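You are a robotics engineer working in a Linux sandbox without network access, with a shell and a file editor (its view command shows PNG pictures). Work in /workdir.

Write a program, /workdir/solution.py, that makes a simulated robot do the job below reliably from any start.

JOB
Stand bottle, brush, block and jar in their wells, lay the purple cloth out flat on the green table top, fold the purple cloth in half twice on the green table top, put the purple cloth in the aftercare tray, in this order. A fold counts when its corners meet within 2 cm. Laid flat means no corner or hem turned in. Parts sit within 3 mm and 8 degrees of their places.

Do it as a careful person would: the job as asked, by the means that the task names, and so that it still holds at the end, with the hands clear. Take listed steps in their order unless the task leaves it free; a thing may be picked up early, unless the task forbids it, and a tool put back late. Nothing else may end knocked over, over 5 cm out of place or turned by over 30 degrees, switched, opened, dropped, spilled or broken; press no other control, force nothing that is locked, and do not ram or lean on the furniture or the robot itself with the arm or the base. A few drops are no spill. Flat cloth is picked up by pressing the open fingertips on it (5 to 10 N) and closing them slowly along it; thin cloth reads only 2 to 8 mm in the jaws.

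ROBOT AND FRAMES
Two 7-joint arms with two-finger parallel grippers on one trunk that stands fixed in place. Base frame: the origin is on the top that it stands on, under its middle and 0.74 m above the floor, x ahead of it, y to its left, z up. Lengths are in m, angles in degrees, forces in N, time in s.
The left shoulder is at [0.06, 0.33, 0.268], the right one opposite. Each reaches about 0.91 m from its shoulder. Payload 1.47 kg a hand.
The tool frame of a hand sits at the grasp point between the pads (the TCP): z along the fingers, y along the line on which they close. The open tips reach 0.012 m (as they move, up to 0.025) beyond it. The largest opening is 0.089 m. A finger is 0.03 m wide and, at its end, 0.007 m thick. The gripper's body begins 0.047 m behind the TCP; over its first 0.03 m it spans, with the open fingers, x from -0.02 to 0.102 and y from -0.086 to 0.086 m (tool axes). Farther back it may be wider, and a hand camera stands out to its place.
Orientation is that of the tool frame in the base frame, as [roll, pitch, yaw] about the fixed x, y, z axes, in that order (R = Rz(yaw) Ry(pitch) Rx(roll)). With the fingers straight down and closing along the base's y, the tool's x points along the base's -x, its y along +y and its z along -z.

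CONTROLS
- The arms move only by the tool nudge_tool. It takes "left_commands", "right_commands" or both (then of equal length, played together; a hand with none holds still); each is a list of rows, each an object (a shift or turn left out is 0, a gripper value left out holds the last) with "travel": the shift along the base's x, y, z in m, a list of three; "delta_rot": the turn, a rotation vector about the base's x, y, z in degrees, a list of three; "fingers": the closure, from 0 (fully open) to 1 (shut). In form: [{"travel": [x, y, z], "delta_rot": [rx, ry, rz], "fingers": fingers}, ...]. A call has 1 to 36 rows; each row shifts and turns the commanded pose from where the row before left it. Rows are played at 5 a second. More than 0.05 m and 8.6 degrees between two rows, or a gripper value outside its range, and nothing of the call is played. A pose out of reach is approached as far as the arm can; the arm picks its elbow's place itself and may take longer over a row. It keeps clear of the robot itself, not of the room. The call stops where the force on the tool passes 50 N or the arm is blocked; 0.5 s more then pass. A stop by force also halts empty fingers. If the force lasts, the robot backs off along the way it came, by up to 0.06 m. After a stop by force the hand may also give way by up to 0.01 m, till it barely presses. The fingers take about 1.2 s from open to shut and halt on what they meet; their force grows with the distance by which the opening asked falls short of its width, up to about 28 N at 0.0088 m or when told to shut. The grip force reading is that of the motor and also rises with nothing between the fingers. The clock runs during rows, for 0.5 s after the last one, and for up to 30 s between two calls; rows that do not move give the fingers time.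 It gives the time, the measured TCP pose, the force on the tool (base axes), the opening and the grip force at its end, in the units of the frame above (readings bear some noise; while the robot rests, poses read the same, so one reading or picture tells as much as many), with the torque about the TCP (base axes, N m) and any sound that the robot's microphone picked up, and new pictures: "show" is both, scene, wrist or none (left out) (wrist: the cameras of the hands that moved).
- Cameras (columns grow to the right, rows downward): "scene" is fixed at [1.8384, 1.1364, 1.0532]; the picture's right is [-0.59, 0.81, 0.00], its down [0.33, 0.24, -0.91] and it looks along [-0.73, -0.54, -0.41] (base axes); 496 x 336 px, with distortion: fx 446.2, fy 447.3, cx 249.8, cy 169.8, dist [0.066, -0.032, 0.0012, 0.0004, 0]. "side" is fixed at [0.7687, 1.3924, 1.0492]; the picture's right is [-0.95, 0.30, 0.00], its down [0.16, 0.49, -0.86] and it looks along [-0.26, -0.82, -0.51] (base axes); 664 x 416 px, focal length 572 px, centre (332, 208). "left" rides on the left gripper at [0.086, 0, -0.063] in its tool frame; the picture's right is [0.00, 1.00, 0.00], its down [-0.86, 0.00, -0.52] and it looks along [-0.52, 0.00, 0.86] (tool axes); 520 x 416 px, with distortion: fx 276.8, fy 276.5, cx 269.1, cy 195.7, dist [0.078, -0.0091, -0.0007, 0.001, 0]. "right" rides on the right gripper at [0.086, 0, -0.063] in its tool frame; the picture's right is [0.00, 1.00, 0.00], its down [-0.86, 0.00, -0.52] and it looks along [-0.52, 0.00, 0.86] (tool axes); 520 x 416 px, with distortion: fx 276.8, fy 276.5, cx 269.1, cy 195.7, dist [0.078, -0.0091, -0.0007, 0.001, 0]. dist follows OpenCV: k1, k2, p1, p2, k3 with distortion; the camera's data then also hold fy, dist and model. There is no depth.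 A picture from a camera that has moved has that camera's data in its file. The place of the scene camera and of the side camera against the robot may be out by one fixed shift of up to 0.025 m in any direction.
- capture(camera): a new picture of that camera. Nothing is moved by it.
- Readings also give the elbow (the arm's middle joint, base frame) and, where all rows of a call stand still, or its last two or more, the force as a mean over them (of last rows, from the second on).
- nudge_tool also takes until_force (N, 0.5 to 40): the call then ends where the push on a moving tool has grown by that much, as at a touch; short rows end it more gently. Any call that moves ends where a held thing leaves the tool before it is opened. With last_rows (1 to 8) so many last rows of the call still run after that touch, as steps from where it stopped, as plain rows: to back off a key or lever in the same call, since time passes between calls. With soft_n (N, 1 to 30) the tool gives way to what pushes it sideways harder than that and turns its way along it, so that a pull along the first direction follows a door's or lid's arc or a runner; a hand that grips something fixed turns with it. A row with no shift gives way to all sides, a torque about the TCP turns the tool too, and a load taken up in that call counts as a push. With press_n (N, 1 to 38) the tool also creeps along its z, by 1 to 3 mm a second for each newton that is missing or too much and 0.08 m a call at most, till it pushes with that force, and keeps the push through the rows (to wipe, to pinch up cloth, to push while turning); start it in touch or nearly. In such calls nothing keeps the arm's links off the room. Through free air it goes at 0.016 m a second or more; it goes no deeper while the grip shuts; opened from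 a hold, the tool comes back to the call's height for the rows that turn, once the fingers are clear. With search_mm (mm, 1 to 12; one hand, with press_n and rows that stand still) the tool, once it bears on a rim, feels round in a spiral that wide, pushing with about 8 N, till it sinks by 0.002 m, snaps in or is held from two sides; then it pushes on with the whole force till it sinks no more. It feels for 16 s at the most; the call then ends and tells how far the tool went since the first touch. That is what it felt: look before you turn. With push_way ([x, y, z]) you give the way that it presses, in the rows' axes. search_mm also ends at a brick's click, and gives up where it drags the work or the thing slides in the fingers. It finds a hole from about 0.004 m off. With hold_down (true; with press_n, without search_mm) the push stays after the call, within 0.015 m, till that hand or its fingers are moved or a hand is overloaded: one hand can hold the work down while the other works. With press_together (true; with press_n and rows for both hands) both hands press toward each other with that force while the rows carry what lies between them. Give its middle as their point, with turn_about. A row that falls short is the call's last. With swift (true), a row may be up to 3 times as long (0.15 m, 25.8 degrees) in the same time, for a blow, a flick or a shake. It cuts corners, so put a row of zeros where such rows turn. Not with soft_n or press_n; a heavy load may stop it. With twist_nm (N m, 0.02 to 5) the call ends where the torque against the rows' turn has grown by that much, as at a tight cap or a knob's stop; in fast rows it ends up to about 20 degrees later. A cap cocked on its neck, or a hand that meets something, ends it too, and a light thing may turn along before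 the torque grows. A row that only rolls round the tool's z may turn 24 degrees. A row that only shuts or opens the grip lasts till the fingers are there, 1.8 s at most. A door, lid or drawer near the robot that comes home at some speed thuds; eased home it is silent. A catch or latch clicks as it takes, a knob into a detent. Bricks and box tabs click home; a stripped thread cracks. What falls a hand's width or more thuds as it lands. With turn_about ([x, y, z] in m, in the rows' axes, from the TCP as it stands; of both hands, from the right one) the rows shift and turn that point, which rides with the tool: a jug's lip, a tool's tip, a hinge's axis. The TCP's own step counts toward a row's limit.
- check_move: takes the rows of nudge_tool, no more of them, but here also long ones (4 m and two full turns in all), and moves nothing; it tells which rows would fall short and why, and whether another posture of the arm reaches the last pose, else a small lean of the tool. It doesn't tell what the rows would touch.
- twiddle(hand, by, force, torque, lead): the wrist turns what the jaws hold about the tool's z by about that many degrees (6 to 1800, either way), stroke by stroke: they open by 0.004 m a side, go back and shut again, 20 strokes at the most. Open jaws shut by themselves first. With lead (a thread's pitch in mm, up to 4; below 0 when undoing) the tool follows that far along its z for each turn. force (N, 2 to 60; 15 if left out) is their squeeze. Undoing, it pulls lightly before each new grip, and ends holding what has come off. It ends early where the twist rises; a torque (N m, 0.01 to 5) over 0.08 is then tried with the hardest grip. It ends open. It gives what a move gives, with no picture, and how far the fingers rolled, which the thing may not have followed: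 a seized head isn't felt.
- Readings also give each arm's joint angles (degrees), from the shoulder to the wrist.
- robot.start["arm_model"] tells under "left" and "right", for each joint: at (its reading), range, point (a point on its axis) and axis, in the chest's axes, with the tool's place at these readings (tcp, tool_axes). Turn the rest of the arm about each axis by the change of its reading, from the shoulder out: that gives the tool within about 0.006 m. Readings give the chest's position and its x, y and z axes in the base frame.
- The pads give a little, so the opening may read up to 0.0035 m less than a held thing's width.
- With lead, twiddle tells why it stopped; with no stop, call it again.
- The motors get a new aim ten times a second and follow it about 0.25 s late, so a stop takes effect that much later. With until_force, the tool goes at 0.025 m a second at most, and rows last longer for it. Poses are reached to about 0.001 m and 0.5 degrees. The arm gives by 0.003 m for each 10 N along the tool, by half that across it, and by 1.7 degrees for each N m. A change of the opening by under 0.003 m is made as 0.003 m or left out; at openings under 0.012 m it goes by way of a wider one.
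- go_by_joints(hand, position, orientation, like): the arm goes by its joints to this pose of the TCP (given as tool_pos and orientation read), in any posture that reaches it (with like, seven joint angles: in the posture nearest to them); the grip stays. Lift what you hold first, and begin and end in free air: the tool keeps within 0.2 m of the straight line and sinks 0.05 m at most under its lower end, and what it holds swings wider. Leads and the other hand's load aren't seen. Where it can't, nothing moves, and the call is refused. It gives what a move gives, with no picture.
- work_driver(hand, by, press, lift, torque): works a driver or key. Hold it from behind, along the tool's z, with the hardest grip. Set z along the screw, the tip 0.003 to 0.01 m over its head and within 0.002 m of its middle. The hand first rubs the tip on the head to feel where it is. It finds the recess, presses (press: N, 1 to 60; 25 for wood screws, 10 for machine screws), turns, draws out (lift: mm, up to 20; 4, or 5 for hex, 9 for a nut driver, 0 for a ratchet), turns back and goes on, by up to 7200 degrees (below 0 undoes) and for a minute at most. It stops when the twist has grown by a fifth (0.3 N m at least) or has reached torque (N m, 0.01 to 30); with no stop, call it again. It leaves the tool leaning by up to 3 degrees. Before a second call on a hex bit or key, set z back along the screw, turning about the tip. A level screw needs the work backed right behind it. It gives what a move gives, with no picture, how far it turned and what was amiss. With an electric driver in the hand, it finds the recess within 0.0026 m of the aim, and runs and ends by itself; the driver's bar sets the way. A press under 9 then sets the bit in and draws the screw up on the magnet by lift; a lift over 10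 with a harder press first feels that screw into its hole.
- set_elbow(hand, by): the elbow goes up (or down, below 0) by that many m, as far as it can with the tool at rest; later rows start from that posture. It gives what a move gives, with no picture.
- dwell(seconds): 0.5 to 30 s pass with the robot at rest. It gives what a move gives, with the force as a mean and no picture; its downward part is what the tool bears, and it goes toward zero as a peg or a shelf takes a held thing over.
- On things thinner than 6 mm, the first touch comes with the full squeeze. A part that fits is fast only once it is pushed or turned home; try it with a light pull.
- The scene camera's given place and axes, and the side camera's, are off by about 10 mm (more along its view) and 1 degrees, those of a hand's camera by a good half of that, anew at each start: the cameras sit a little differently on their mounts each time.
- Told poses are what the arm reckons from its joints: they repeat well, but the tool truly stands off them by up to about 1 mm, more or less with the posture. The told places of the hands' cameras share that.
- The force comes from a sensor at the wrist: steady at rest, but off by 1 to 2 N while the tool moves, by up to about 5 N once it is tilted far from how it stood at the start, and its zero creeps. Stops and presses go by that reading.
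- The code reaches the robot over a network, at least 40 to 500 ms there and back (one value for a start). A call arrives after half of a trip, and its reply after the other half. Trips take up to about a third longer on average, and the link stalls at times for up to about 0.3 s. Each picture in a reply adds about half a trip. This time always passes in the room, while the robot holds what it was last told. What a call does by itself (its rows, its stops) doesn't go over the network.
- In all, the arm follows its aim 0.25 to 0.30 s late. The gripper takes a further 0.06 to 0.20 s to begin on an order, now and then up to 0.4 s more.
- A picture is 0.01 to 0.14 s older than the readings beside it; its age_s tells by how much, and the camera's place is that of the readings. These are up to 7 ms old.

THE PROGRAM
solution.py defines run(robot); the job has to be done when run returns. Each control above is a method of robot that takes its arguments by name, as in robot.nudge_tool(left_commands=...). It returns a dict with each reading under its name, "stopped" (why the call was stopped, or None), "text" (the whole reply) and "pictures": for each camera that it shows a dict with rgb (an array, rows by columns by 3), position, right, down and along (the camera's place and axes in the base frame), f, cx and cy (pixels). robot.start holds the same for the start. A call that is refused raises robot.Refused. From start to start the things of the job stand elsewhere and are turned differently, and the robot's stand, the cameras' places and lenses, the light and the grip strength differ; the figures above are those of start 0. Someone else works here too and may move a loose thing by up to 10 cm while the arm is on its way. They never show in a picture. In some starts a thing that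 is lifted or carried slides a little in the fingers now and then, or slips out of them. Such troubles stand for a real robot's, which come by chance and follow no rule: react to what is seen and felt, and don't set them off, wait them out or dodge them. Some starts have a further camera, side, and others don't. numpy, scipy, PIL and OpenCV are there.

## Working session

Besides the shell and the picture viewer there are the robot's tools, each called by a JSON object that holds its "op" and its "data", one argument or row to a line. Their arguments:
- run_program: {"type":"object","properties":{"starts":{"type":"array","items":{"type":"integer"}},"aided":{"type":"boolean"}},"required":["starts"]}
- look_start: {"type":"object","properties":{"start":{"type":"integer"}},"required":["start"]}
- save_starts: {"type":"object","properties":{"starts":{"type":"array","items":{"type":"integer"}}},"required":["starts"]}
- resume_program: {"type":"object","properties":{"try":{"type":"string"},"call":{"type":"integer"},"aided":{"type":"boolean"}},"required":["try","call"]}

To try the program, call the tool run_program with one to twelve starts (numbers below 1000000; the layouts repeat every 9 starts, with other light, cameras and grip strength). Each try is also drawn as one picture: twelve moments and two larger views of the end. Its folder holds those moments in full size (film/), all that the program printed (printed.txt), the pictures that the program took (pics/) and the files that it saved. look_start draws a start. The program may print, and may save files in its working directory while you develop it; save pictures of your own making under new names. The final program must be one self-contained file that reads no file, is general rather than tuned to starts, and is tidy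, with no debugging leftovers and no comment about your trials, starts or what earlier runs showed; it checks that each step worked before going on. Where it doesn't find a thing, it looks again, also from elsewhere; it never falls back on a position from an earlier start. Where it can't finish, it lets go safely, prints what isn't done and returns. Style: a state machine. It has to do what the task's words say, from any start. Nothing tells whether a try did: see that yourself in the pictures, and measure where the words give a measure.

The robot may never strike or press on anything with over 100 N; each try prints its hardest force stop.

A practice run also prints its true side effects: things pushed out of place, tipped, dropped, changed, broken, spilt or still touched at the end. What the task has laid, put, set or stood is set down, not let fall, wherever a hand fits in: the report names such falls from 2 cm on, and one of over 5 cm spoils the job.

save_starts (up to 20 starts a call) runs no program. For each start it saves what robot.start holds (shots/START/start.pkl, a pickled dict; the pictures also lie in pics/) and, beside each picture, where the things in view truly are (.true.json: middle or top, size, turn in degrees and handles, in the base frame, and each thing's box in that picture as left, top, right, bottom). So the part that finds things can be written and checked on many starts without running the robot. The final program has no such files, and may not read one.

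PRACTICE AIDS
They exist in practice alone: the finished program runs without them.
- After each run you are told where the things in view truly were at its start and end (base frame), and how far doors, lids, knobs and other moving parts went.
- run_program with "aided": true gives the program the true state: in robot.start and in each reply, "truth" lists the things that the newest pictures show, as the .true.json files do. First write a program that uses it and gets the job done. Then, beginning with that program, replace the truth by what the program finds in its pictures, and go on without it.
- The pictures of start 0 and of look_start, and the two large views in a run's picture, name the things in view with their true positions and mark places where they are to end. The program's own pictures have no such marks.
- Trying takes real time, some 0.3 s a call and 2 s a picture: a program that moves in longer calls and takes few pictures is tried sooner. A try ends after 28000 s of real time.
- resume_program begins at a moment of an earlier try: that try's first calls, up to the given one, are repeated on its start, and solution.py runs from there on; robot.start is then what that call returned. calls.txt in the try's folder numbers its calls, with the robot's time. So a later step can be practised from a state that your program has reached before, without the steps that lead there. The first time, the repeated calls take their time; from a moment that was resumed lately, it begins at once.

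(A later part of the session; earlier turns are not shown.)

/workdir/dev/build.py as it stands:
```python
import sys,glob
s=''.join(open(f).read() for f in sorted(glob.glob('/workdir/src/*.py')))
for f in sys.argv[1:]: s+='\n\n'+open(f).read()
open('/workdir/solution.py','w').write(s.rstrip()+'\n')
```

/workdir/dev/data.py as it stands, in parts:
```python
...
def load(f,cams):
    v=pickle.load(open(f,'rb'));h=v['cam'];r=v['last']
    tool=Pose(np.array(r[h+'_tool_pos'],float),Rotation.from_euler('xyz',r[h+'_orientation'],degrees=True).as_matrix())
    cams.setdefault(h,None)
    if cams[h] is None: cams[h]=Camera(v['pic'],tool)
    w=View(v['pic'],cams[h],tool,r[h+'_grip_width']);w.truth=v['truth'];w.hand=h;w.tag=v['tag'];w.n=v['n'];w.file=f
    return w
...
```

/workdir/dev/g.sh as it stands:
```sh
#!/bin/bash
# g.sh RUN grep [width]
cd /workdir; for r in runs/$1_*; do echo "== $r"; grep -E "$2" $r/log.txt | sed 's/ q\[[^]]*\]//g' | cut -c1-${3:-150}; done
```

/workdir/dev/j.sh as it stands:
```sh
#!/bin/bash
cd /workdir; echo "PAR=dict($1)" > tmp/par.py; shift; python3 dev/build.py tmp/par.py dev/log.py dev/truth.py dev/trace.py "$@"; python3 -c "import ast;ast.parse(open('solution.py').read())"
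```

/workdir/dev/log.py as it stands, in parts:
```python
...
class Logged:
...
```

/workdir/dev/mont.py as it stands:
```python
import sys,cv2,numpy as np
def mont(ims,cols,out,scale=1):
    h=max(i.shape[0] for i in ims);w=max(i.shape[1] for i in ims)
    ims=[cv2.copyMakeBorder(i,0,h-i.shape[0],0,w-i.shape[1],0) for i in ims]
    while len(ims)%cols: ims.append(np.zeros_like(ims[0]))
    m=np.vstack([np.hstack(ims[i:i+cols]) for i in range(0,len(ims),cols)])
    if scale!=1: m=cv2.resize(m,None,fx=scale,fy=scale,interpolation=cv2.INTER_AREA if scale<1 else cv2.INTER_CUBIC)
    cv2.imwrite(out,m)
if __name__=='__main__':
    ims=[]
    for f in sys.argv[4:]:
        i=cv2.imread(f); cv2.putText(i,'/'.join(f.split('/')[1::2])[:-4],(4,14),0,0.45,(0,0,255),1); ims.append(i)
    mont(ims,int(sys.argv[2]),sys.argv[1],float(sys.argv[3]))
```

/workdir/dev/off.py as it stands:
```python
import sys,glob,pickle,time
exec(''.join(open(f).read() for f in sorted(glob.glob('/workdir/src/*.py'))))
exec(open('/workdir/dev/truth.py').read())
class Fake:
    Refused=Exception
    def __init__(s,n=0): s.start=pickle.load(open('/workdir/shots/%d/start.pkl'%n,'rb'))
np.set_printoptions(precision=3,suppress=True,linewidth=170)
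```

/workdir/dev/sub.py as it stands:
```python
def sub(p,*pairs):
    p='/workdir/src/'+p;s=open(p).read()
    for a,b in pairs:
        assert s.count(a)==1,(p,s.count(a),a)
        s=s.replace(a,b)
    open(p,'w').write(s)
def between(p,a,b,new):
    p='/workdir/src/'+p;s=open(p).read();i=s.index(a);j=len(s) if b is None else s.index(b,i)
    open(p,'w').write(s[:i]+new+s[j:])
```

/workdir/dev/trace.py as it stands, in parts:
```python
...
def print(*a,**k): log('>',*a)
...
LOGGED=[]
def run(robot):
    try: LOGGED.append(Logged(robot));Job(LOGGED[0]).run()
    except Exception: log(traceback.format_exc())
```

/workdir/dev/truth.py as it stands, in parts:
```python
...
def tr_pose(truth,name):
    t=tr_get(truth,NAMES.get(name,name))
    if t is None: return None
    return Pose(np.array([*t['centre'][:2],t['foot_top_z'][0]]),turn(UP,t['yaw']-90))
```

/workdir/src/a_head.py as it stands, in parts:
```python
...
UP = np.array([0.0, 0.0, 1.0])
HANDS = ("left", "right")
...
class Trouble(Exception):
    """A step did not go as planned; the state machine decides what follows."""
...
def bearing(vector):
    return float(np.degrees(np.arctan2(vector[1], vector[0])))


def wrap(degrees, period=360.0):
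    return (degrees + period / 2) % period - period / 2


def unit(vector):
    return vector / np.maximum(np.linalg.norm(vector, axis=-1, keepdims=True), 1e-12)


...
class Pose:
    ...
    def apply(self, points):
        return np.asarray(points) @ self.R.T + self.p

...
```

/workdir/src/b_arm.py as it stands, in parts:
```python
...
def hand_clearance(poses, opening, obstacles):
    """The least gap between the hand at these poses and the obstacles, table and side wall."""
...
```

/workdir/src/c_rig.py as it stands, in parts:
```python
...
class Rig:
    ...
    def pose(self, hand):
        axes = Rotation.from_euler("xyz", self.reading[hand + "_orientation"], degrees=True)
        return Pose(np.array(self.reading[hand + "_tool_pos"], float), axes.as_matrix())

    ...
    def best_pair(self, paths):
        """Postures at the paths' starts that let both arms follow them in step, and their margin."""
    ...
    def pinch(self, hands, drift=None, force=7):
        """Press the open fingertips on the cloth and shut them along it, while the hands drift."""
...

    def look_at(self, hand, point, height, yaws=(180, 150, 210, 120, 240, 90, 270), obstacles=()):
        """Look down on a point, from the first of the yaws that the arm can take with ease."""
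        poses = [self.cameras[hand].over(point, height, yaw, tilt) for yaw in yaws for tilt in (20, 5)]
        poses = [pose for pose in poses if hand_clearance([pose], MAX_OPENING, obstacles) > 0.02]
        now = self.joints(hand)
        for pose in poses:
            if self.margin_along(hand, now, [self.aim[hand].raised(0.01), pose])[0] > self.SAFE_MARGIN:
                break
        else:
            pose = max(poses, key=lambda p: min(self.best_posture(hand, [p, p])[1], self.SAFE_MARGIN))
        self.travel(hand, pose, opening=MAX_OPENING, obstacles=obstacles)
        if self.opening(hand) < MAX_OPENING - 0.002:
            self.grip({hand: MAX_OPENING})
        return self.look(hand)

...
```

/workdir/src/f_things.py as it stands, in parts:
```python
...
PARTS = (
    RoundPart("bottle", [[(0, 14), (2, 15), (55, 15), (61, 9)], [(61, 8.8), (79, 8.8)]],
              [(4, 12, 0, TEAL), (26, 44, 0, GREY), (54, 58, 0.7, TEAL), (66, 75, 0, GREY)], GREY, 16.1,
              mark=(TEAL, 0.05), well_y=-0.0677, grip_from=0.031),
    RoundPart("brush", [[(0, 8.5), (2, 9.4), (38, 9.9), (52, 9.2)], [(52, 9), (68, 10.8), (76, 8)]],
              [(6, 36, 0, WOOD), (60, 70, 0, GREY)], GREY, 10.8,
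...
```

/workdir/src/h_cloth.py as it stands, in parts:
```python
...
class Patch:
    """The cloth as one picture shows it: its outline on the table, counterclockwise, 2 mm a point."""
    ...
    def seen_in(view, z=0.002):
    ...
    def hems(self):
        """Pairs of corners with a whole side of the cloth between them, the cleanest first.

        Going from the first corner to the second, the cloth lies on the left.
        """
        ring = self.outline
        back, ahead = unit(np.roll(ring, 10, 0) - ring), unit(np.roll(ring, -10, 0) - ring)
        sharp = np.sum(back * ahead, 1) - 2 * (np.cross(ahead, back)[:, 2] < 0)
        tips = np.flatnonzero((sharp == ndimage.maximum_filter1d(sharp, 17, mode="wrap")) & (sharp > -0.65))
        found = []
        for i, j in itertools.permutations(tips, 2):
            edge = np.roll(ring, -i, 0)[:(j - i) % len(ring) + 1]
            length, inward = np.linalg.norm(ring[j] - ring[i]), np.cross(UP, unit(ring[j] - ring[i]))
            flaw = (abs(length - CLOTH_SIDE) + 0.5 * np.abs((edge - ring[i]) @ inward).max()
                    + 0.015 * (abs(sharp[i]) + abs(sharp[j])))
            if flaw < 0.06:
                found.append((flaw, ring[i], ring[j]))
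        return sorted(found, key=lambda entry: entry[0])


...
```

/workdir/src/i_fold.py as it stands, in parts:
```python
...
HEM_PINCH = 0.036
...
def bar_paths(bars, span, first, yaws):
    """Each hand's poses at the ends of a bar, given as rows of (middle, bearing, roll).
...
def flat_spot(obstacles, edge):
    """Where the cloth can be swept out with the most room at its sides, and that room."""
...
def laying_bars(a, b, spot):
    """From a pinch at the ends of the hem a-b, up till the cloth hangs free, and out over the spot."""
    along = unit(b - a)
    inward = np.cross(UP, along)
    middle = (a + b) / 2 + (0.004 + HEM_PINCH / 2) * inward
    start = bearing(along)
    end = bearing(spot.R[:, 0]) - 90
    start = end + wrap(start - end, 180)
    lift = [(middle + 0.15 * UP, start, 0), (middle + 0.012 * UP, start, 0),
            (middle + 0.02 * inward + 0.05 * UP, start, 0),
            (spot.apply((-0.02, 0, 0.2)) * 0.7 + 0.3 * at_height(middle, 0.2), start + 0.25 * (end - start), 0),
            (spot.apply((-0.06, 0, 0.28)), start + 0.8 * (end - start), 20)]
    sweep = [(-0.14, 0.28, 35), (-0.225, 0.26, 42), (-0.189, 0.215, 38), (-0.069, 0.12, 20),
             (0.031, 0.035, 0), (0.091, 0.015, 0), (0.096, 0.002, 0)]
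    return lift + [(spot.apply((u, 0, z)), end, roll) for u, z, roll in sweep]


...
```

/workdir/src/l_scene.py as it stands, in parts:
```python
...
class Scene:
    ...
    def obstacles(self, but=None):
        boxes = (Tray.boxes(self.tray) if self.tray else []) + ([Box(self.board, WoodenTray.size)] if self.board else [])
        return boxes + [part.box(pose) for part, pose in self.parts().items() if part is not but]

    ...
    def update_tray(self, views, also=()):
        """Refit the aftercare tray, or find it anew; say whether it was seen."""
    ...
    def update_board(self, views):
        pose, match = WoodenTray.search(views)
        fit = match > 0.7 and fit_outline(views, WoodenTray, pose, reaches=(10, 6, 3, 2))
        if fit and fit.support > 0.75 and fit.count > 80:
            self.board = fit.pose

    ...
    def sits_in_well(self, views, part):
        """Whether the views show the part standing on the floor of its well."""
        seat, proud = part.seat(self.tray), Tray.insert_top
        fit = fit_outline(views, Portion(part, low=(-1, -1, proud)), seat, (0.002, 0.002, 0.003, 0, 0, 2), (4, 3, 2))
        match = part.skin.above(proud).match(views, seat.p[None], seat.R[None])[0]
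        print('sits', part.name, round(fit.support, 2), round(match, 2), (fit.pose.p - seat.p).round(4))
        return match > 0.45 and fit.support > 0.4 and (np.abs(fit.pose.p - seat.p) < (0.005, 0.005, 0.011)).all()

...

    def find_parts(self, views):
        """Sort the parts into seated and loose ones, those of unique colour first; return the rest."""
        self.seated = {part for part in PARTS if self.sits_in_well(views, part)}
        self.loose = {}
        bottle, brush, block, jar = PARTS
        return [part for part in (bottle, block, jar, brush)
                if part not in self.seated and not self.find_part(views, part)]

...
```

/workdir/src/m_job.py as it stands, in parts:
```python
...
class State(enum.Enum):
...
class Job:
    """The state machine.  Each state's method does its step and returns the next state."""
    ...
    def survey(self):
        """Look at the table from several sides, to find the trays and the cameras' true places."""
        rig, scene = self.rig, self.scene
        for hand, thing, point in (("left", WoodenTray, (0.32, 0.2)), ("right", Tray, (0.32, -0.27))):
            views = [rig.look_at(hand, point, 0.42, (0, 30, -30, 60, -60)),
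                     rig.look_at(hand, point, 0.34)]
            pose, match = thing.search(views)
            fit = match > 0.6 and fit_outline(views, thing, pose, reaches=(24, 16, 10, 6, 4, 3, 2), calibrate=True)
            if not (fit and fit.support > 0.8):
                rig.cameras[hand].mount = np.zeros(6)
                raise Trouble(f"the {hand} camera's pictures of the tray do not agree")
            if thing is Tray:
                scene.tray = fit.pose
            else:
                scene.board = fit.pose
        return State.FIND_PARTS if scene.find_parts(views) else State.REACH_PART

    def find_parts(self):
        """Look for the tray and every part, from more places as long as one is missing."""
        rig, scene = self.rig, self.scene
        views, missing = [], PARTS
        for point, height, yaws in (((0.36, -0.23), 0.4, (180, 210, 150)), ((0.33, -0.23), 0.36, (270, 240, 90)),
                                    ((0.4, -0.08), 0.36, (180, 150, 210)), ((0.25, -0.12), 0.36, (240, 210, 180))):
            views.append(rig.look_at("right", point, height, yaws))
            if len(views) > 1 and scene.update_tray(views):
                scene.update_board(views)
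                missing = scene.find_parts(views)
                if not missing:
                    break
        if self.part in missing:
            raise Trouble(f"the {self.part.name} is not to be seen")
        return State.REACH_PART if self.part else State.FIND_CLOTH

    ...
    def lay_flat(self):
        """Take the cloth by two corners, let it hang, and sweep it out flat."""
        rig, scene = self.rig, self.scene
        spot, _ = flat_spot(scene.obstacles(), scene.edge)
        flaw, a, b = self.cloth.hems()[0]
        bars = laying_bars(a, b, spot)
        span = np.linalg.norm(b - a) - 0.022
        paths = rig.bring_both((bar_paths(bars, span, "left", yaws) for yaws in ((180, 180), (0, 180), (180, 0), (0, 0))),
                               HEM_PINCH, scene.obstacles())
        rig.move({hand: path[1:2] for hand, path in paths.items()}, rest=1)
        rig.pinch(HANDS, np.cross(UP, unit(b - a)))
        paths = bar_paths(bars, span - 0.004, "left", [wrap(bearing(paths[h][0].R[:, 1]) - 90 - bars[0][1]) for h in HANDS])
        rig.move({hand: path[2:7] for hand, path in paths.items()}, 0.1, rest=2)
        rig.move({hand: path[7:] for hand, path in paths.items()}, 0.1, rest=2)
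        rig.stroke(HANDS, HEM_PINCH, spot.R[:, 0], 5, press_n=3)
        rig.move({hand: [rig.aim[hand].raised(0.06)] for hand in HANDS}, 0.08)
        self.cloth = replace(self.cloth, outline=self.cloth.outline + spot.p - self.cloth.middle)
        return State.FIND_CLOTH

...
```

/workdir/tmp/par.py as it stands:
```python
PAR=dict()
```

```bash
cd /workdir && cat >> dev/data.py <<'E'
def job_at(run,n=None,hand='right'):
    """A Job whose rig stands as at capture n of the run, with the true trays."""
    F=sorted(glob.glob('/workdir/runs/%s/v*.pkl'%run))
    f=F[-1] if n is None else [f for f in F if int(f.split('/v')[-1].split('_')[0])==n][0]
    d=pickle.load(open(f,'rb'));j=Job(Fake(0));j.rig.reading=d['last'];j.rig.aim={h:j.rig.pose(h) for h in HANDS}
    for g in F[:F.index(f)+1]:
        T=pickle.load(open(g,'rb'))['truth'] or []
        j.scene.tray=tr_pose(T,'aftercare tray') or j.scene.tray
        for t in T:
            if 'tray' in t['name'] and t['name']!='aftercare tray' and 'centre' in t: j.scene.board=tr_pose(T,t['name'])
    j.scene.seated=set(PARTS);j.scene.edge=0.544
    j.view=load(f,{});j.cloth=Patch.seen_in(j.view)
    return j
E
cat > tmp/a.py <<'E'
exec(open('/workdir/dev/data.py').read())
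for run in ('054_start21','054_start24'):
    j=job_at(run);rig,scene=j.rig,j.scene
    print(scene.tray.p,scene.board.p,bearing(scene.board.R[:,0]))
    spot,room=flat_spot(scene.obstacles(),scene.edge)
    flaw,a,b=j.cloth.hems()[0];print(spot.p,room,a,b)
    bars=laying_bars(a,b,spot);span=np.linalg.norm(b-a)-0.022
    for x in bars: print(x)
    for yaws in ((180,180),(0,180),(180,0),(0,0)):
        P=bar_paths(bars,span,'left',yaws)
        print(yaws,[[round(hand_clearance([p],HEM_PINCH,scene.obstacles()),3) for p in path] for path in P.values()])
        t=time.time();print(rig.best_pair(P),time.time()-t)
E
python3 tmp/a.py; cat dev/t_c7.py | head -70
```

```text
[ 0.369 -0.385  0.   ] [0.303 0.222 0.   ] 1.0
[ 0.388 -0.109  0.   ] 0.036212435703233556 [0.495 0.008 0.   ] [ 0.221 -0.017  0.   ]
(array([ 0.36 , -0.027,  0.15 ]), -174.67027241488955, 0)
(array([ 0.36 , -0.027,  0.012]), -174.67027241488955, 0)
(array([ 0.362, -0.047,  0.05 ]), -174.67027241488955, 0)
(array([ 0.365, -0.084,  0.2  ]), -153.50270431116718, 0)
(array([ 0.328, -0.109,  0.28 ]), -106.93405448297791, 20)
(array([ 0.247, -0.109,  0.28 ]), -90.0, 35)
(array([ 0.163, -0.109,  0.26 ]), -90.0, 42)
(array([ 0.199, -0.109,  0.215]), -90.0, 38)
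(array([ 0.319, -0.109,  0.12 ]), -90.0, 20)
(array([ 0.418, -0.109,  0.035]), -90.0, 0)
(array([ 0.479, -0.109,  0.015]), -90.0, 0)
(array([ 0.484, -0.109,  0.002]), -90.0, 0)
(180, 180) [[np.float64(0.177), np.float64(0.058), np.float64(0.096), np.float64(0.222), np.float64(0.275), np.float64(0.264), np.float64(0.243), np.float64(0.203), np.float64(0.131), np.float64(0.081), np.float64(0.061), np.float64(0.048)], [np.float64(0.188), np.float64(0.058), np.float64(0.096), np.float64(0.205), np.float64(0.179), np.float64(0.185), np.float64(0.185), np.float64(0.171), np.float64(0.092), np.float64(0.039), np.float64(0.04), np.float64(0.041)]]
({'left': array([   0.977,   23.154,   43.749,  102.825,  -18.066,   61.24 , -123.425]), 'right': array([  87.976,    8.469,  -31.838,  117.161, -174.604,  -55.742,   48.043])}, np.float64(-0.02344610370108461)) 0.5334720611572266
(0, 180) [[np.float64(0.177), np.float64(0.058), np.float64(0.096), np.float64(0.222), np.float64(0.275), np.float64(0.264), np.float64(0.243), np.float64(0.203), np.float64(0.131), np.float64(0.081), np.float64(0.061), np.float64(0.048)], [np.float64(0.188), np.float64(0.058), np.float64(0.096), np.float64(0.205), np.float64(0.179), np.float64(0.185), np.float64(0.185), np.float64(0.171), np.float64(0.092), np.float64(0.039), np.float64(0.04), np.float64(0.041)]]
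({'left': array([ 18.088,  18.947,  23.58 , 103.213,  -8.657,  59.603,  50.251]), 'right': array([  87.976,    8.469,  -31.838,  117.161, -174.604,  -55.742,   48.043])}, np.float64(-0.02344610370108461)) 0.5134527683258057
(180, 0) [[np.float64(0.177), np.float64(0.058), np.float64(0.096), np.float64(0.222), np.float64(0.275), np.float64(0.264), np.float64(0.243), np.float64(0.203), np.float64(0.131), np.float64(0.081), np.float64(0.061), np.float64(0.048)], [np.float64(0.188), np.float64(0.058), np.float64(0.096), np.float64(0.205), np.float64(0.225), np.float64(0.227), np.float64(0.22), np.float64(0.171), np.float64(0.092), np.float64(0.039), np.float64(0.04), np.float64(0.041)]]
({'left': array([   0.977,   23.154,   43.749,  102.825,  -18.066,   61.24 , -123.425]), 'right': array([ 26.02 , -25.365,  31.61 , 147.009,  15.716,  56.002,  40.825])}, np.float64(-0.007264439419215951)) 0.510155200958252
(0, 0) [[np.float64(0.177), np.float64(0.058), np.float64(0.096), np.float64(0.222), np.float64(0.275), np.float64(0.264), np.float64(0.243), np.float64(0.203), np.float64(0.131), np.float64(0.081), np.float64(0.061), np.float64(0.048)], [np.float64(0.188), np.float64(0.058), np.float64(0.096), np.float64(0.205), np.float64(0.225), np.float64(0.227), np.float64(0.22), np.float64(0.171), np.float64(0.092), np.float64(0.039), np.float64(0.04), np.float64(0.041)]]
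({'left': array([ 18.088,  18.947,  23.58 , 103.213,  -8.657,  59.603,  50.251]), 'right': array([ 23.303, -26.098,  34.142, 146.92 ,  17.249,  56.381,  39.557])}, np.float64(0.004347264842498921)) 0.500643253326416
[ 0.379 -0.394  0.   ] [0.282 0.148 0.   ] -12.0
[ 0.383 -0.139  0.   ] 0.018262599242898123 [0.476 0.006 0.   ] [ 0.208 -0.042  0.   ]
(array([ 0.346, -0.04 ,  0.15 ]), -169.7907788100291, 0)
(array([ 0.346, -0.04 ,  0.012]), -169.7907788100291, 0)
(array([ 0.35 , -0.059,  0.05 ]), -169.7907788100291, 0)
(array([ 0.358, -0.109,  0.2  ]), -150.34308410752183, 0)
(array([ 0.323, -0.137,  0.28 ]), -107.55815576200581, 20)
(array([ 0.243, -0.134,  0.28 ]), -92.0, 35)
(array([ 0.158, -0.131,  0.26 ]), -92.0, 42)
(array([ 0.194, -0.132,  0.215]), -92.0, 38)
(array([ 0.314, -0.137,  0.12 ]), -92.0, 20)
(array([ 0.414, -0.14 ,  0.035]), -92.0, 0)
(array([ 0.474, -0.142,  0.015]), -92.0, 0)
(array([ 0.479, -0.142,  0.002]), -92.0, 0)
(180, 180) [[np.float64(0.137), np.float64(0.027), np.float64(0.055), np.float64(0.19), np.float64(0.257), np.float64(0.252), np.float64(0.233), np.float64(0.19), np.float64(0.099), np.float64(0.027), np.float64(0.03), np.float64(0.034)], [np.float64(0.16), np.float64(0.058), np.float64(0.096), np.float64(0.194), np.float64(0.152), np.float64(0.158), np.float64(0.161), np.float64(0.16), np.float64(0.082), np.float64(0.02), np.float64(0.018), np.float64(0.018)]]
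({'left': array([  17.217,   16.999,   25.551,  106.09 ,   -8.477,   58.764, -123.589]), 'right': array([ -44.54 ,  -22.131,   88.412,  124.619, -153.892,  -58.818,   19.3  ])}, np.float64(-0.04516811136793177)) 0.5401337146759033
(0, 180) [[np.float64(0.137), np.float64(0.027), np.float64(0.055), np.float64(0.19), np.float64(0.257), np.float64(0.252), np.float64(0.233), np.float64(0.19), np.float64(0.099), np.float64(0.027), np.float64(0.03), np.float64(0.034)], [np.float64(0.16), np.float64(0.058), np.float64(0.096), np.float64(0.194), np.float64(0.152), np.float64(0.158), np.float64(0.161), np.float64(0.16), np.float64(0.082), np.float64(0.02), np.float64(0.018), np.float64(0.018)]]
({'left': array([ 29.711,  15.802,  11.686, 106.166,  -3.709,  58.392,  53.118]), 'right': array([ -44.54 ,  -22.131,   88.412,  124.619, -153.892,  -58.818,   19.3  ])}, np.float64(-0.04516811136793177)) 0.5204029083251953
(180, 0) [[np.float64(0.137), np.float64(0.027), np.float64(0.055), np.float64(0.19), np.float64(0.257), np.float64(0.252), np.float64(0.233), np.float64(0.19), np.float64(0.099), np.float64(0.027), np.float64(0.03), np.float64(0.034)], [np.float64(0.16), np.float64(0.058), np.float64(0.096), np.float64(0.194), np.float64(0.198), np.float64(0.209), np.float64(0.212), np.float64(0.172), np.float64(0.082), np.float64(0.02), np.float64(0.018), np.float64(0.018)]]
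({'left': array([  17.217,   16.999,   25.551,  106.09 ,   -8.477,   58.764, -123.589]), 'right': array([ 27.17 , -31.606,  30.081, 151.371,  18.05 ,  57.983,  33.413])}, np.float64(-0.013075827572971432)) 0.5212085247039795
(0, 0) [[np.float64(0.137), np.float64(0.027), np.float64(0.055), np.float64(0.19), np.float64(0.257), np.float64(0.252), np.float64(0.233), np.float64(0.19), np.float64(0.099), np.float64(0.027), np.float64(0.03), np.float64(0.034)], [np.float64(0.16), np.float64(0.058), np.float64(0.096), np.float64(0.194), np.float64(0.198), np.float64(0.209), np.float64(0.212), np.float64(0.172), np.float64(0.082), np.float64(0.02), np.float64(0.018), np.float64(0.018)]]
({'left': array([ 29.711,  15.802,  11.686, 106.166,  -3.709,  58.392,  53.118]), 'right': array([ 27.17 , -31.606,  30.081, 151.371,  18.05 ,  57.983,  33.413])}, np.float64(-0.013075827572971432)) 0.47623515129089355
def run(robot):
    robot=Logged(robot);rig=Rig(robot)
    show(robot,rig,'start','right')
    C=cl(robot);w=0.036;Y=np.array([0,1.,0]);X=np.array([1.,0,0])
    d=unit(at_height(C[1]-C[2],0));o=np.cross(UP,d);a=bearing(d)
    A=at_height(C[2]+0.011*d-(0.004+w/2)*o,0);B=at_height(C[1]-0.011*d-(0.004+w/2)*o,0)
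    s=np.linalg.norm(A-B)-0.004
    def bar(x,y,z,b,roll=0):
        c=np.array([x,y,z]);out={}
        for h,k,yaw in (('left',-1,180),('right',1,180)):
            R=turn(heading(b),-roll)@hand_axes(b+yaw)
            out[h]=Pose(c+k*s/2*heading(b)-R[:,2]*0.0255,R)
        return out
    m=(A+B)/2;yc=-0.135
    way=[bar(*m[:2],0.15,a),bar(*m[:2],0.012,a),bar(*(m-0.02*o)[:2],0.05,a),bar(0.37,-0.1,0.2,-20),bar(0.33,yc,0.28,-70,20),bar(0.25,yc,0.28,-90,35),bar(0.16,yc,0.26,-90,42),bar(0.20,yc,0.215,-90,38),bar(0.32,yc,0.12,-90,20),bar(0.42,yc,0.035,-90),bar(0.48,yc,0.015,-90),bar(0.485,yc,0.002,-90)]
    P={h:[p[h] for p in way] for h in HANDS}
    q,m=rig.best_pair(P);log(q,m)
    rig.travel('right',Pose(np.array([0.40,-0.45,0.22]),hand_axes(180)),opening=0.088)
    for h in ('left','right'):
        rig.travel(h,P[h][1],P[h][2:],opening=w,posture=q[h])
    log(rig.joints('left'),rig.joints('right'))
    show(robot,rig,'hover','left','right')
    pinch2(rig,{'left':-o},w,steps=8)
    pinch2(rig,{'right':-o},w,steps=8)
    rig.move({h:P[h][2:6] for h in HANDS},0.1,rest=2)
    show(robot,rig,'up','left','right')
    log('RES',[(cl(robot)[i]-tip(rig.pose(h))).round(3) for i,h in ((2,'left'),(1,'right'))])
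    rig.move({h:P[h][6:7] for h in HANDS},0.1,rest=2)
    show(robot,rig,'mid','scene')
    rig.move({h:P[h][7:] for h in HANDS},0.1,rest=2)
    show(robot,rig,'down','left','right')
    spread(rig,{h:X for h in HANDS},w)
    rig.move({h:[rig.aim[h].raised(0.05)] for h in HANDS},0.08)
    show(robot,rig,'open','left','right')
    overview(robot,rig,'flat')
```

```bash
cd /workdir && cat > tmp/e.py <<'E'
exec(open('/workdir/dev/sub.py').read())
sub('h_cloth.py',("the cloth lies on the left.","the cloth lies on the right."),("found.append((flaw, ring[i], ring[j]))","found.append((flaw, ring[j], ring[i]))"))
sub('i_fold.py',("inward = np.cross(UP, along)\n    middle","inward = np.cross(along, UP)\n    middle"),("wrap(start - end, 180)","wrap(start - end)"))
sub('m_job.py',("rig.pinch(HANDS, np.cross(UP, unit(b - a)))","rig.pinch(HANDS, np.cross(unit(b - a), UP))"),
('''        views, missing = [], PARTS
        for point, height, yaws in (((0.36, -0.23), 0.4, (180, 210, 150)), ((0.33, -0.23), 0.36, (270, 240, 90)),
                                    ((0.4, -0.08), 0.36, (180, 150, 210)), ((0.25, -0.12), 0.36, (240, 210, 180))):
            views.append(rig.look_at("right", point, height, yaws))
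            if len(views) > 1 and scene.update_tray(views):
                scene.update_board(views)
                missing = scene.find_parts(views)
                if not missing:
                    break
''','''        views = [self.see_tray()]
        scene.update_wells(views)
        missing = [part for part in PARTS if part not in scene.seated]
        for point, height, yaws in (((0.36, -0.2), 0.4, (180, 210, 150)), ((0.33, -0.23), 0.36, (270, 240, 90)),
                                    ((0.4, -0.08), 0.36, (180, 150, 210)), ((0.25, -0.12), 0.36, (240, 210, 180))):
            if missing:
                views.append(rig.look_at("right", point, height, yaws))
                scene.update_board(views)
                missing = scene.find_parts(views)
'''),
('''    def find_parts(self):
        """Look for the tray and every part, from more places as long as one is missing."""
''','''    def see_tray(self):
        """A picture of the aftercare tray from its far side, where no part hides another."""
        rig, scene = self.rig, self.scene
        for _ in range(3):
            before = scene.tray
            view = rig.look_at("right", before.apply((-0.04, 0, 0)), 0.3, (180, 200, 160), (0, -12, 12),
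                               scene.obstacles())
            if not scene.update_tray([view]):
                scene.update_tray([rig.look_at("right", (0.33, -0.3), 0.42)])
            elif np.linalg.norm(scene.tray.p - before.p) < 0.03:
                return view
        raise Trouble("the aftercare tray is not to be seen")

    def find_parts(self):
        """See which parts stand in their wells, and look for the others from more and more places."""
'''),
("        return State.FIND_PARTS if scene.find_parts(views) else","        scene.update_wells(views)\n        return State.FIND_PARTS if scene.find_parts(views) else"))
sub('l_scene.py',('''    def find_parts(self, views):
        """Sort the parts into seated and loose ones, those of unique colour first; return the rest."""
        self.seated = {part for part in PARTS if self.sits_in_well(views, part)}
        self.loose = {}
''','''    def update_wells(self, views):
        self.seated = {part for part in PARTS if self.sits_in_well(views, part)}
        self.loose = {}

    def find_parts(self, views):
        """Find the loose parts, those of unique colour first; return the ones not seen."""
        self.loose = {}
'''))
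sub('c_rig.py',("yaws=(180, 150, 210, 120, 240, 90, 270), obstacles=()):","yaws=(180, 150, 210, 120, 240, 90, 270), tilts=(20, 5),\n                obstacles=()):"),("for tilt in (20, 5)]","for tilt in tilts]"))
E
python3 tmp/e.py && sed -i 's/print(yaws,\[\[round.*/print(yaws,[hand_clearance(path,HEM_PINCH,scene.obstacles()) for path in P.values()])/; /for x in bars/d' tmp/a.py && python3 tmp/a.py; for s in 21 22 24 27; do tail -3 runs/054_start$s/calls.txt; grep -E "STATE" runs/054_start$s/log.txt | grep -A3 DRAW; done; tail -20 runs/054_start27/log.txt
```

```text
[ 0.369 -0.385  0.   ] [0.303 0.222 0.   ] 1.0
[ 0.388 -0.109  0.   ] 0.036212435703233556 [ 0.221 -0.017  0.   ] [0.495 0.008 0.   ]
(180, 180) [np.float64(0.048464456142276124), np.float64(0.03942665885777533)]
({'left': array([ 12.145, -12.819,  50.795, 134.584,  12.236,  54.223,  60.33 ]), 'right': array([ 26.318,  14.436,  11.066, 107.996,  -3.238,  57.874,  33.433])}, np.float64(0.03040811668275905)) 0.5259649753570557
(0, 180) [np.float64(0.048464456142276124), np.float64(0.03942665885777533)]
({'left': array([ 22.451,  29.68 ,  58.488, 101.957, 152.07 , -64.322,  95.497]), 'right': array([ 26.318,  14.436,  11.066, 107.996,  -3.238,  57.874,  33.433])}, np.float64(-0.007619266043697053)) 0.5372800827026367
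(180, 0) [np.float64(0.048464456142276124), np.float64(0.03942665885777533)]
({'left': array([ 11.823, -12.905,  51.096, 134.579,  12.368,  54.245,  60.226]), 'right': array([   7.068,   16.529,   32.309,  107.847,  -10.275,   58.494, -141.627])}, np.float64(-0.012723549808973403)) 0.5467004776000977
(0, 0) [np.float64(0.048464456142276124), np.float64(0.03942665885777533)]
({'left': array([ 22.451,  29.68 ,  58.488, 101.957, 152.07 , -64.322,  95.497]), 'right': array([  27.382,   14.379,    9.916,  108.01 ,   -2.894,   57.857, -146.8  ])}, np.float64(-0.007619266043697053)) 0.5456507205963135
[ 0.379 -0.394  0.   ] [0.282 0.148 0.   ] -12.0
[ 0.383 -0.139  0.   ] 0.018262599242898123 [ 0.208 -0.042  0.   ] [0.476 0.006 0.   ]
(180, 180) [np.float64(0.026694919070553078), np.float64(0.017598318472691263)]
({'left': array([ 33.2  ,  -5.897,  33.659, 131.493,   4.065,  53.484,  74.503]), 'right': array([ 26.113,  11.768,  11.977, 111.6  ,  -2.894,  56.921,  29.213])}, np.float64(0.030796740201815304)) 0.5242640972137451
(0, 180) [np.float64(0.02669491907055308), np.float64(0.017598318472691263)]
({'left': array([ 31.412,  30.699,  51.544,  97.049, 153.853, -65.118, 100.555]), 'right': array([ 39.318,  11.533,  -2.095, 111.614,   0.503,  56.868,  26.778])}, np.float64(-0.012857313996737861)) 0.5375463962554932
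(180, 0) [np.float64(0.026694919070553078), np.float64(0.017598318472691273)]
({'left': array([ 33.2  ,  -5.897,  33.659, 131.493,   4.065,  53.484,  74.503]), 'right': array([   5.035,   13.831,   34.731,  111.478,   -9.301,   57.435, -146.194])}, np.float64(-0.017901531993241578)) 0.5593719482421875
(0, 0) [np.float64(0.02669491907055308), np.float64(0.017598318472691273)]
({'left': array([ 31.412,  30.699,  51.544,  97.049, 153.853, -65.118, 100.555]), 'right': array([  41.367,   11.548,   -4.267,  111.624,    1.022,   56.87 , -153.586])}, np.float64(-0.012678864080420287)) 0.5793838500976562
110 253.8 s capture
111 257.8 s nudge_tool
112 258.0 s capture
STATE DRAW_CLOTH 211.0 n 93
STATE FIND_CLOTH 237.6 n 103
STATE LAY_FLAT 245.1 n 106
STATE FIND_CLOTH 245.1 n 106
108 293.2 s capture
109 297.5 s nudge_tool
110 297.9 s capture
STATE DRAW_CLOTH 245.9 n 91
STATE FIND_CLOTH 275.2 n 101
STATE LAY_FLAT 283.3 n 104
STATE FIND_CLOTH 283.3 n 104
147 333.7 s capture
148 337.6 s nudge_tool
149 337.8 s capture
STATE DRAW_CLOTH 290.8 n 130
STATE FIND_CLOTH 317.9 n 140
STATE LAY_FLAT 325.3 n 143
STATE FIND_CLOTH 325.3 n 143
117 280.1 s capture
118 283.7 s nudge_tool
119 283.9 s capture
STATE DRAW_CLOTH 240.0 n 100
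STATE FIND_CLOTH 265.1 n 110
STATE LAY_FLAT 272.3 n 113
STATE FIND_CLOTH 272.3 n 113
STATE LAY_FLAT 276.1 n 115
> pair 0.008 None
> LAY_FLAT: the arms cannot take this together
STATE FIND_CLOTH 276.1 n 115
  #116 280s nudge  r p[0.4087, -0.1253, 0.3195] F[0.1, -0.3, 0.0] w0.0888 q[21, -18, 9, 121, 1, 72, 30]  
  #117 capture right FIND_CLOTH
> edge 1.0 80 0.5453871778852797
> cloth [[0.3562, -0.2416], [0.5038, -0.2055], [0.5093, -0.0024], [0.2371, -0.0063]] [0.152  0.2032 0.2722 0.2637] 0.695 [np.float64(0.0159)]
> TRUE cloth [[463, -169, 1], [510, -2, 3], [233, -6, 1], [333, -139, 1]] dist [173, 282, 133, 277, 224, 166] {'lies_open': 0.72}
STATE LAY_FLAT 279.9 n 117
> pair 0.008 None
> LAY_FLAT: the arms cannot take this together
STATE FIND_CLOTH 279.9 n 117
  #118 284s nudge  r p[0.4087, -0.1253, 0.3195] F[-0.1, -0.4, 0.0] w0.0888 q[21, -18, 9, 121, 1, 72, 30]  
  #119 capture right FIND_CLOTH
> edge 1.0 80 0.545379702161513
> cloth [[0.3558, -0.2413], [0.5022, -0.2074], [0.5095, -0.0023], [0.2373, -0.0062]] [0.1502 0.2052 0.2723 0.2633] 0.695 [np.float64(0.0146)]
> TRUE cloth [[463, -169, 1], [510, -2, 3], [233, -6, 1], [333, -139, 1]] dist [173, 282, 133, 277, 224, 166] {'lies_open': 0.72}
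STATE LAY_FLAT 283.7 n 119
STATE FINISH 283.7 n 119
```

```bash
cd /workdir && cat dev/t_p1.py; cat > tmp/e.py <<'E'
s=open('/workdir/dev/trace.py').read()
s=s.replace("    try: LOGGED.append(Logged(robot));Job(LOGGED[0]).run()","    try: LOGGED.append(Logged(robot));j=Job(LOGGED[0]);j.folds=PAR.get('folds');j.run()")
open('/workdir/dev/trace.py','w').write(s)
E
python3 tmp/e.py; dev/j.sh ""
```

```text
def run(robot):
    robot=Logged(robot);rig=Rig(robot)
    show(robot,rig,'start','right')
    C=cl(robot);w=0.044;X=np.array([1.,0,0]);Y=np.array([0,1.,0]);D=-Y
    tray=tr_pose(robot.truth,'aftercare tray');c=tray.apply((0.032,0,0.004));b=bearing(tray.R[:,0]);D=-tray.R[:,1]
    g=np.array([0.417,-0.222+0.004+w/2,0])
    def T(p,h,yaw): return Pose(at_height(p,h+0.0255),hand_axes(yaw))
    e=c+D*(0.068-0.042)
    way=[T(g,0.02,180),T(g,0.05,180),T(c-D*0.09,0.075,180+b),T(c-D*0.02,0.06,180+b),T(e+0.01*D,0.03,180+b),T(e+0.012*D,0.012,180+b)]
    rig.travel('right',way[0],way[1:],opening=w)
    pinch2(rig,{'right':Y},w,steps=8)
    show(robot,rig,'pinched','right')
    rig.move({'right':way[1:3]},0.08,rest=2)
    show(robot,rig,'up','right')
    rig.move({'right':way[3:]},0.08,rest=2)
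    show(robot,rig,'down','right')
    spread(rig,{'right':D},w)
    rig.move({'right':[rig.aim['right'].raised(0.06)]},0.06,rest=2)
    show(robot,rig,'away','right')
    overview(robot,rig,'flat',(0.37,-0.37),0.3)
```

{"op": "run_program", "data": {
  "starts": [19,21,26,27],
  "aided": true
}}

```text
start 19: the program ran to its end; ended at 319 s after 156 calls; force stops 0; side effects: none; picture: runs/055_start19/film.png
truly, at the start (base frame, m): aftercare tray middle [0.288, -0.376, 0.014], turned 89.0 degrees; chain wash bottle middle [0.164, -0.109, 0.04], turned 126.0 degrees; chain brush middle [0.238, -0.128, 0.038], turned 94.0 degrees; buffing block middle [0.415, -0.167, 0.03], turned 61.0 degrees; polish jar middle [0.486, -0.286, 0.021], turned 66.0 degrees; purple cloth middle [0.341, 0.232, 0.012], its own corners [[0.458, 0.135, 0.026], [0.464, 0.327, 0.003], [0.195, 0.302, 0.001], [0.205, 0.142, 0.007]], 63% lying open; green table top top [0.185, -0.072, 0.0], turned -90.0 degrees; aftercare tray top [0.32, -0.376, 0.004], turned -91.0 degrees; wooden tray middle [0.299, 0.153, 0.009], turned 81.0 degrees
truly, at the end (base frame, m): aftercare tray middle [0.287, -0.376, 0.014], turned 89.0 degrees; chain wash bottle middle [0.194, -0.442, 0.044], turned 126.0 degrees; chain brush middle [0.195, -0.4, 0.042], turned 74.0 degrees; buffing block middle [0.196, -0.363, 0.034], turned 89.0 degrees; polish jar middle [0.476, -0.234, 0.021], turned 63.0 degrees; purple cloth middle [0.341, 0.232, 0.012], its own corners [[0.458, 0.135, 0.026], [0.464, 0.327, 0.003], [0.195, 0.302, 0.001], [0.205, 0.142, 0.007]], 63% lying open; green table top top [0.185, -0.072, 0.0], turned -90.0 degrees; aftercare tray top [0.319, -0.376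, 0.004], turned -91.0 degrees; wooden tray middle [0.299, 0.153, 0.009], turned 81.0 degrees; battery pack middle [0.27, 0.468, 0.025], turned 90.0 degrees; red lead middle [0.385, 0.538, 0.003]; lens stand middle [0.269, 0.57, 0.055], turned 90.0 degrees

start 21: the program ran to its end; ended at 325 s after 166 calls; force stops 0; side effects: none; picture: runs/055_start21/film.png
truly, at the start (base frame, m): aftercare tray middle [0.369, -0.384, 0.014], turned 89.0 degrees; chain wash bottle middle [0.346, -0.155, 0.04], turned 124.0 degrees; chain brush middle [0.2, -0.131, 0.038], turned 78.0 degrees; buffing block middle [0.333, -0.235, 0.03], turned 71.0 degrees; polish jar middle [0.481, -0.157, 0.021], turned 67.0 degrees; purple cloth middle [0.341, 0.231, 0.015], its own corners [[0.459, 0.183, 0.006], [0.465, 0.319, 0.023], [0.198, 0.301, 0.006], [0.205, 0.143, 0.007]], 60% lying open; green table top top [0.185, -0.072, 0.0], turned -90.0 degrees; aftercare tray top [0.401, -0.384, 0.004], turned -91.0 degrees; wooden tray middle [0.303, 0.222, 0.009], turned 91.0 degrees
truly, at the end (base frame, m): aftercare tray middle [0.369, -0.384, 0.014], turned 89.0 degrees; chain wash bottle middle [0.276, -0.449, 0.044], turned 124.0 degrees; chain brush middle [0.277, -0.407, 0.042], turned 33.0 degrees; buffing block middle [0.277, -0.369, 0.034], turned 89.0 degrees; polish jar middle [0.279, -0.321, 0.025], turned 67.0 degrees; purple cloth middle [0.341, 0.231, 0.015], its own corners [[0.459, 0.183, 0.006], [0.465, 0.319, 0.023], [0.198, 0.301, 0.006], [0.205, 0.143, 0.007]], 60% lying open; green table top top [0.185, -0.072, 0.0], turned -90.0 degrees; aftercare tray top [0.401, -0.384, 0.004], turned -91.0 degrees; wooden tray middle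 [0.303, 0.222, 0.009], turned 91.0 degrees; battery pack middle [0.27, 0.468, 0.025], turned 90.0 degrees; red lead middle [0.385, 0.538, 0.003]

start 26: the program ran to its end; ended at 364 s after 188 calls; force stops 0; side effects: none; picture: runs/055_start26/film.png
truly, at the start (base frame, m): aftercare tray middle [0.301, -0.399, 0.014], turned 85.0 degrees; chain wash bottle middle [0.176, -0.23, 0.04], turned 62.0 degrees; chain brush middle [0.257, -0.221, 0.038], turned 96.0 degrees; buffing block middle [0.328, -0.251, 0.03], turned 90.0 degrees; polish jar middle [0.472, -0.19, 0.021], turned 129.0 degrees; purple cloth middle [0.341, 0.238, 0.01], its own corners [[0.447, 0.18, 0.001], [0.468, 0.328, 0.003], [0.196, 0.3, 0.001], [0.207, 0.143, 0.007]], 61% lying open; green table top top [0.185, -0.072, 0.0], turned -90.0 degrees; aftercare tray top [0.333, -0.401, 0.004], turned -95.0 degrees; wooden tray middle [0.272, 0.119, 0.009], turned 103.0 degrees
truly, at the end (base frame, m): aftercare tray middle [0.302, -0.399, 0.014], turned 86.0 degrees; chain wash bottle middle [0.204, -0.46, 0.044], turned 67.0 degrees; chain brush middle [0.207, -0.418, 0.042], turned 53.0 degrees; buffing block middle [0.211, -0.381, 0.034], turned 86.0 degrees; polish jar middle [0.215, -0.332, 0.025], turned 129.0 degrees; purple cloth middle [0.341, 0.238, 0.01], its own corners [[0.447, 0.18, 0.001], [0.468, 0.328, 0.003], [0.196, 0.3, 0.001], [0.207, 0.143, 0.007]], 61% lying open; green table top top [0.185, -0.072, 0.0], turned -90.0 degrees; aftercare tray top [0.333, -0.402, 0.004], turned -94.0 degrees; wooden tray middle [0.272, 0.119, 0.009], turned 103.0 degrees; battery pack middle [0.27, 0.468, 0.025], turned 90.0 degrees; red lead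 middle [0.385, 0.538, 0.003]; lens stand middle [0.269, 0.57, 0.055], turned 90.0 degrees

start 27: the program ran to its end; ended at 376 s after 197 calls; force stops 0; side effects: none; picture: runs/055_start27/film.png
truly, at the start (base frame, m): aftercare tray middle [0.339, -0.394, 0.014], turned 86.0 degrees; chain wash bottle middle [0.187, -0.213, 0.04], turned 103.0 degrees; chain brush middle [0.267, -0.153, 0.038], turned 98.0 degrees; buffing block middle [0.357, -0.254, 0.03], turned 100.0 degrees; polish jar middle [0.466, -0.193, 0.021], turned 91.0 degrees; purple cloth middle [0.341, 0.232, 0.013], its own corners [[0.457, 0.168, 0.001], [0.467, 0.328, 0.003], [0.196, 0.3, 0.001], [0.206, 0.143, 0.007]], 62% lying open; green table top top [0.185, -0.072, 0.0], turned -90.0 degrees; aftercare tray top [0.371, -0.396, 0.004], turned -94.0 degrees; wooden tray middle [0.228, 0.145, 0.009], turned 85.0 degrees
truly, at the end (base frame, m): aftercare tray middle [0.339, -0.396, 0.014], turned 85.0 degrees; chain wash bottle middle [0.241, -0.454, 0.044], turned 101.0 degrees; chain brush middle [0.244, -0.412, 0.042], turned 77.0 degrees; buffing block middle [0.247, -0.376, 0.034], turned 85.0 degrees; polish jar middle [0.252, -0.326, 0.025], turned 90.0 degrees; purple cloth middle [0.341, 0.232, 0.013], its own corners [[0.457, 0.168, 0.001], [0.467, 0.328, 0.003], [0.196, 0.3, 0.001], [0.206, 0.143, 0.007]], 62% lying open; green table top top [0.185, -0.072, 0.0], turned -90.0 degrees; aftercare tray top [0.371, -0.399, 0.004], turned -95.0 degrees; wooden tray middle [0.228, 0.145, 0.009], turned 85.0 degrees; battery pack middle [0.27, 0.468, 0.025], turned 90.0 degrees; red lead middle [0.385, 0.538, 0.003]; lens stand middle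 [0.269, 0.57, 0.055], turned 90.0 degrees
```

```bash
cd /workdir && dev/g.sh 055 '^> [A-Z_]+:|Traceback|Error|REFUSED' 200 | uniq -c | head -60; grep -E "STATE|sits|^> [A-Z_]+:" runs/055_start19/log.txt | sed -n 20,70p
```

```text
      1 == runs/055_start19
      1 > GRIP_PART: the fingers did not close on the jar
      4 > REACH_PART: no clear way to move the block
      5   REFUSED go_by_joints it found no way there; nothing moved {'position': [0.212, -0.365, 0.17], 'like': [-56.109, -34.414, 27.595, 154.629, -162.007, -57.939, 52.563]}
      1 > REACH_PART: the right arm cannot change its posture
      1 > REACH_PART: no clear way to move the block
      1 > FIND_PARTS: the block is not to be seen
      2 > REACH_PART: no clear way to move the block
      1 > FIND_PARTS: the block is not to be seen
      2 > REACH_PART: no clear way to move the block
      1 == runs/055_start21
      1 > REACH_PART: the block is not where it was
      2 > REACH_PART: no clear way to move the block
      3 > FIND_PARTS: the block is not to be seen
      7 > REACH_PART: no clear way to move the block
      1 == runs/055_start26
      1 > REACH_PART: the block is not where it was
      3 > REACH_PART: no clear way to move the block
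      1 > FIND_PARTS: the block is not to be seen
      4 > REACH_PART: no clear way to move the block
      1 > FIND_PARTS: the block is not to be seen
      1 == runs/055_start27
      2 > FIND_PARTS: the block is not to be seen
      5   REFUSED go_by_joints it found no way there; nothing moved {'position': [0.259, -0.378, 0.17], 'like': [-103.698, -54.368, 55.741, 151.078, -135.444, -73.228, 19.241]}
      1 > REACH_PART: the right arm cannot change its posture
      2 > REACH_PART: no clear way to move the block
      5   REFUSED go_by_joints it found no way there; nothing moved {'position': [0.274, -0.378, 0.17], 'like': [-104.401, -52.655, 58.747, 148.306, -134.577, -72.58, 21.378]}
      1 > REACH_PART: the right arm cannot change its posture
      2 > REACH_PART: no clear way to move the block
      5   REFUSED go_by_joints it found no way there; nothing moved {'position': [0.274, -0.378, 0.17], 'like': [-104.373, -52.779, 58.696, 148.377, -134.538, -72.659, 21.52]}
      1 > REACH_PART: the right arm cannot change its posture
      3 > REACH_PART: no clear way to move the block
STATE CARRY_PART 138.4 n 57
STATE SEAT_PART 144.7 n 59
STATE CHECK_PART 152.8 n 64
> sits block 0.79 0.87 [0.0007 0.002  0.0044]
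STATE REACH_PART 152.8 n 65
STATE GRIP_PART 159.5 n 67
> GRIP_PART: the fingers did not close on the jar
STATE FIND_PARTS 171.4 n 72
> sits bottle 0.97 0.69 [0.0013 0.0019 0.0015]
> sits brush 0.87 0.83 [0.0001 0.0003 0.0006]
> sits block 0.97 0.43 [ 0.0017 -0.0002  0.003 ]
> sits jar 0.58 0.08 [ 0.0008 -0.0003 -0.0014]
STATE REACH_PART 177.9 n 77
> REACH_PART: no clear way to move the block
STATE FIND_PARTS 177.9 n 77
> sits bottle 0.93 0.64 [0.0018 0.0014 0.002 ]
> sits brush 0.91 0.83 [-0.0004 -0.0003 -0.0003]
> sits block 0.76 0.43 [-0.0001  0.0008  0.    ]
> sits jar 0.54 0.07 [-0.0003 -0.0002 -0.0028]
STATE REACH_PART 187.8 n 83
> REACH_PART: no clear way to move the block
STATE FIND_PARTS 187.8 n 83
> sits bottle 0.9 0.72 [0.0018 0.0014 0.002 ]
> sits brush 0.95 0.83 [-0.0001 -0.0001  0.0003]
> sits block 0.93 0.43 [ 0.0018 -0.0009  0.0024]
> sits jar 0.54 0.07 [ 0.0008  0.001  -0.0022]
STATE REACH_PART 199.8 n 89
> REACH_PART: no clear way to move the block
STATE FIND_PARTS 199.8 n 89
> sits bottle 1.0 0.81 [0.0014 0.0014 0.0028]
> sits brush 0.85 0.72 [ 0.001  -0.0002  0.0032]
> sits block 0.64 0.43 [0.0024 0.0002 0.0051]
> sits jar 0.56 0.1 [-0.0017  0.0022  0.0028]
STATE REACH_PART 208.4 n 93
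> REACH_PART: no clear way to move the block
STATE FIND_PARTS 208.4 n 93
> sits bottle 0.93 0.68 [0.0016 0.0013 0.0015]
> sits brush 1.0 0.83 [ 0.0003 -0.0001  0.0005]
> sits block 0.97 0.43 [ 0.0017 -0.0009  0.0025]
> sits jar 0.38 0.07 [ 0.0003  0.0004 -0.0031]
STATE REACH_PART 214.5 n 97
> REACH_PART: the right arm cannot change its posture
STATE FIND_PARTS 224.8 n 106
> sits bottle 0.92 0.68 [0.0004 0.0008 0.0001]
> sits brush 0.91 0.87 [ 0.0005 -0.0002  0.0007]
> sits block 0.92 0.43 [ 0.0005 -0.0009  0.0018]
> sits jar 0.6 0.05 [ 0.0004  0.0005 -0.0021]
STATE REACH_PART 235.5 n 112
> REACH_PART: no clear way to move the block
STATE FIND_PARTS 235.5 n 112
> sits bottle 0.93 0.7 [0.0016 0.002  0.0018]
```

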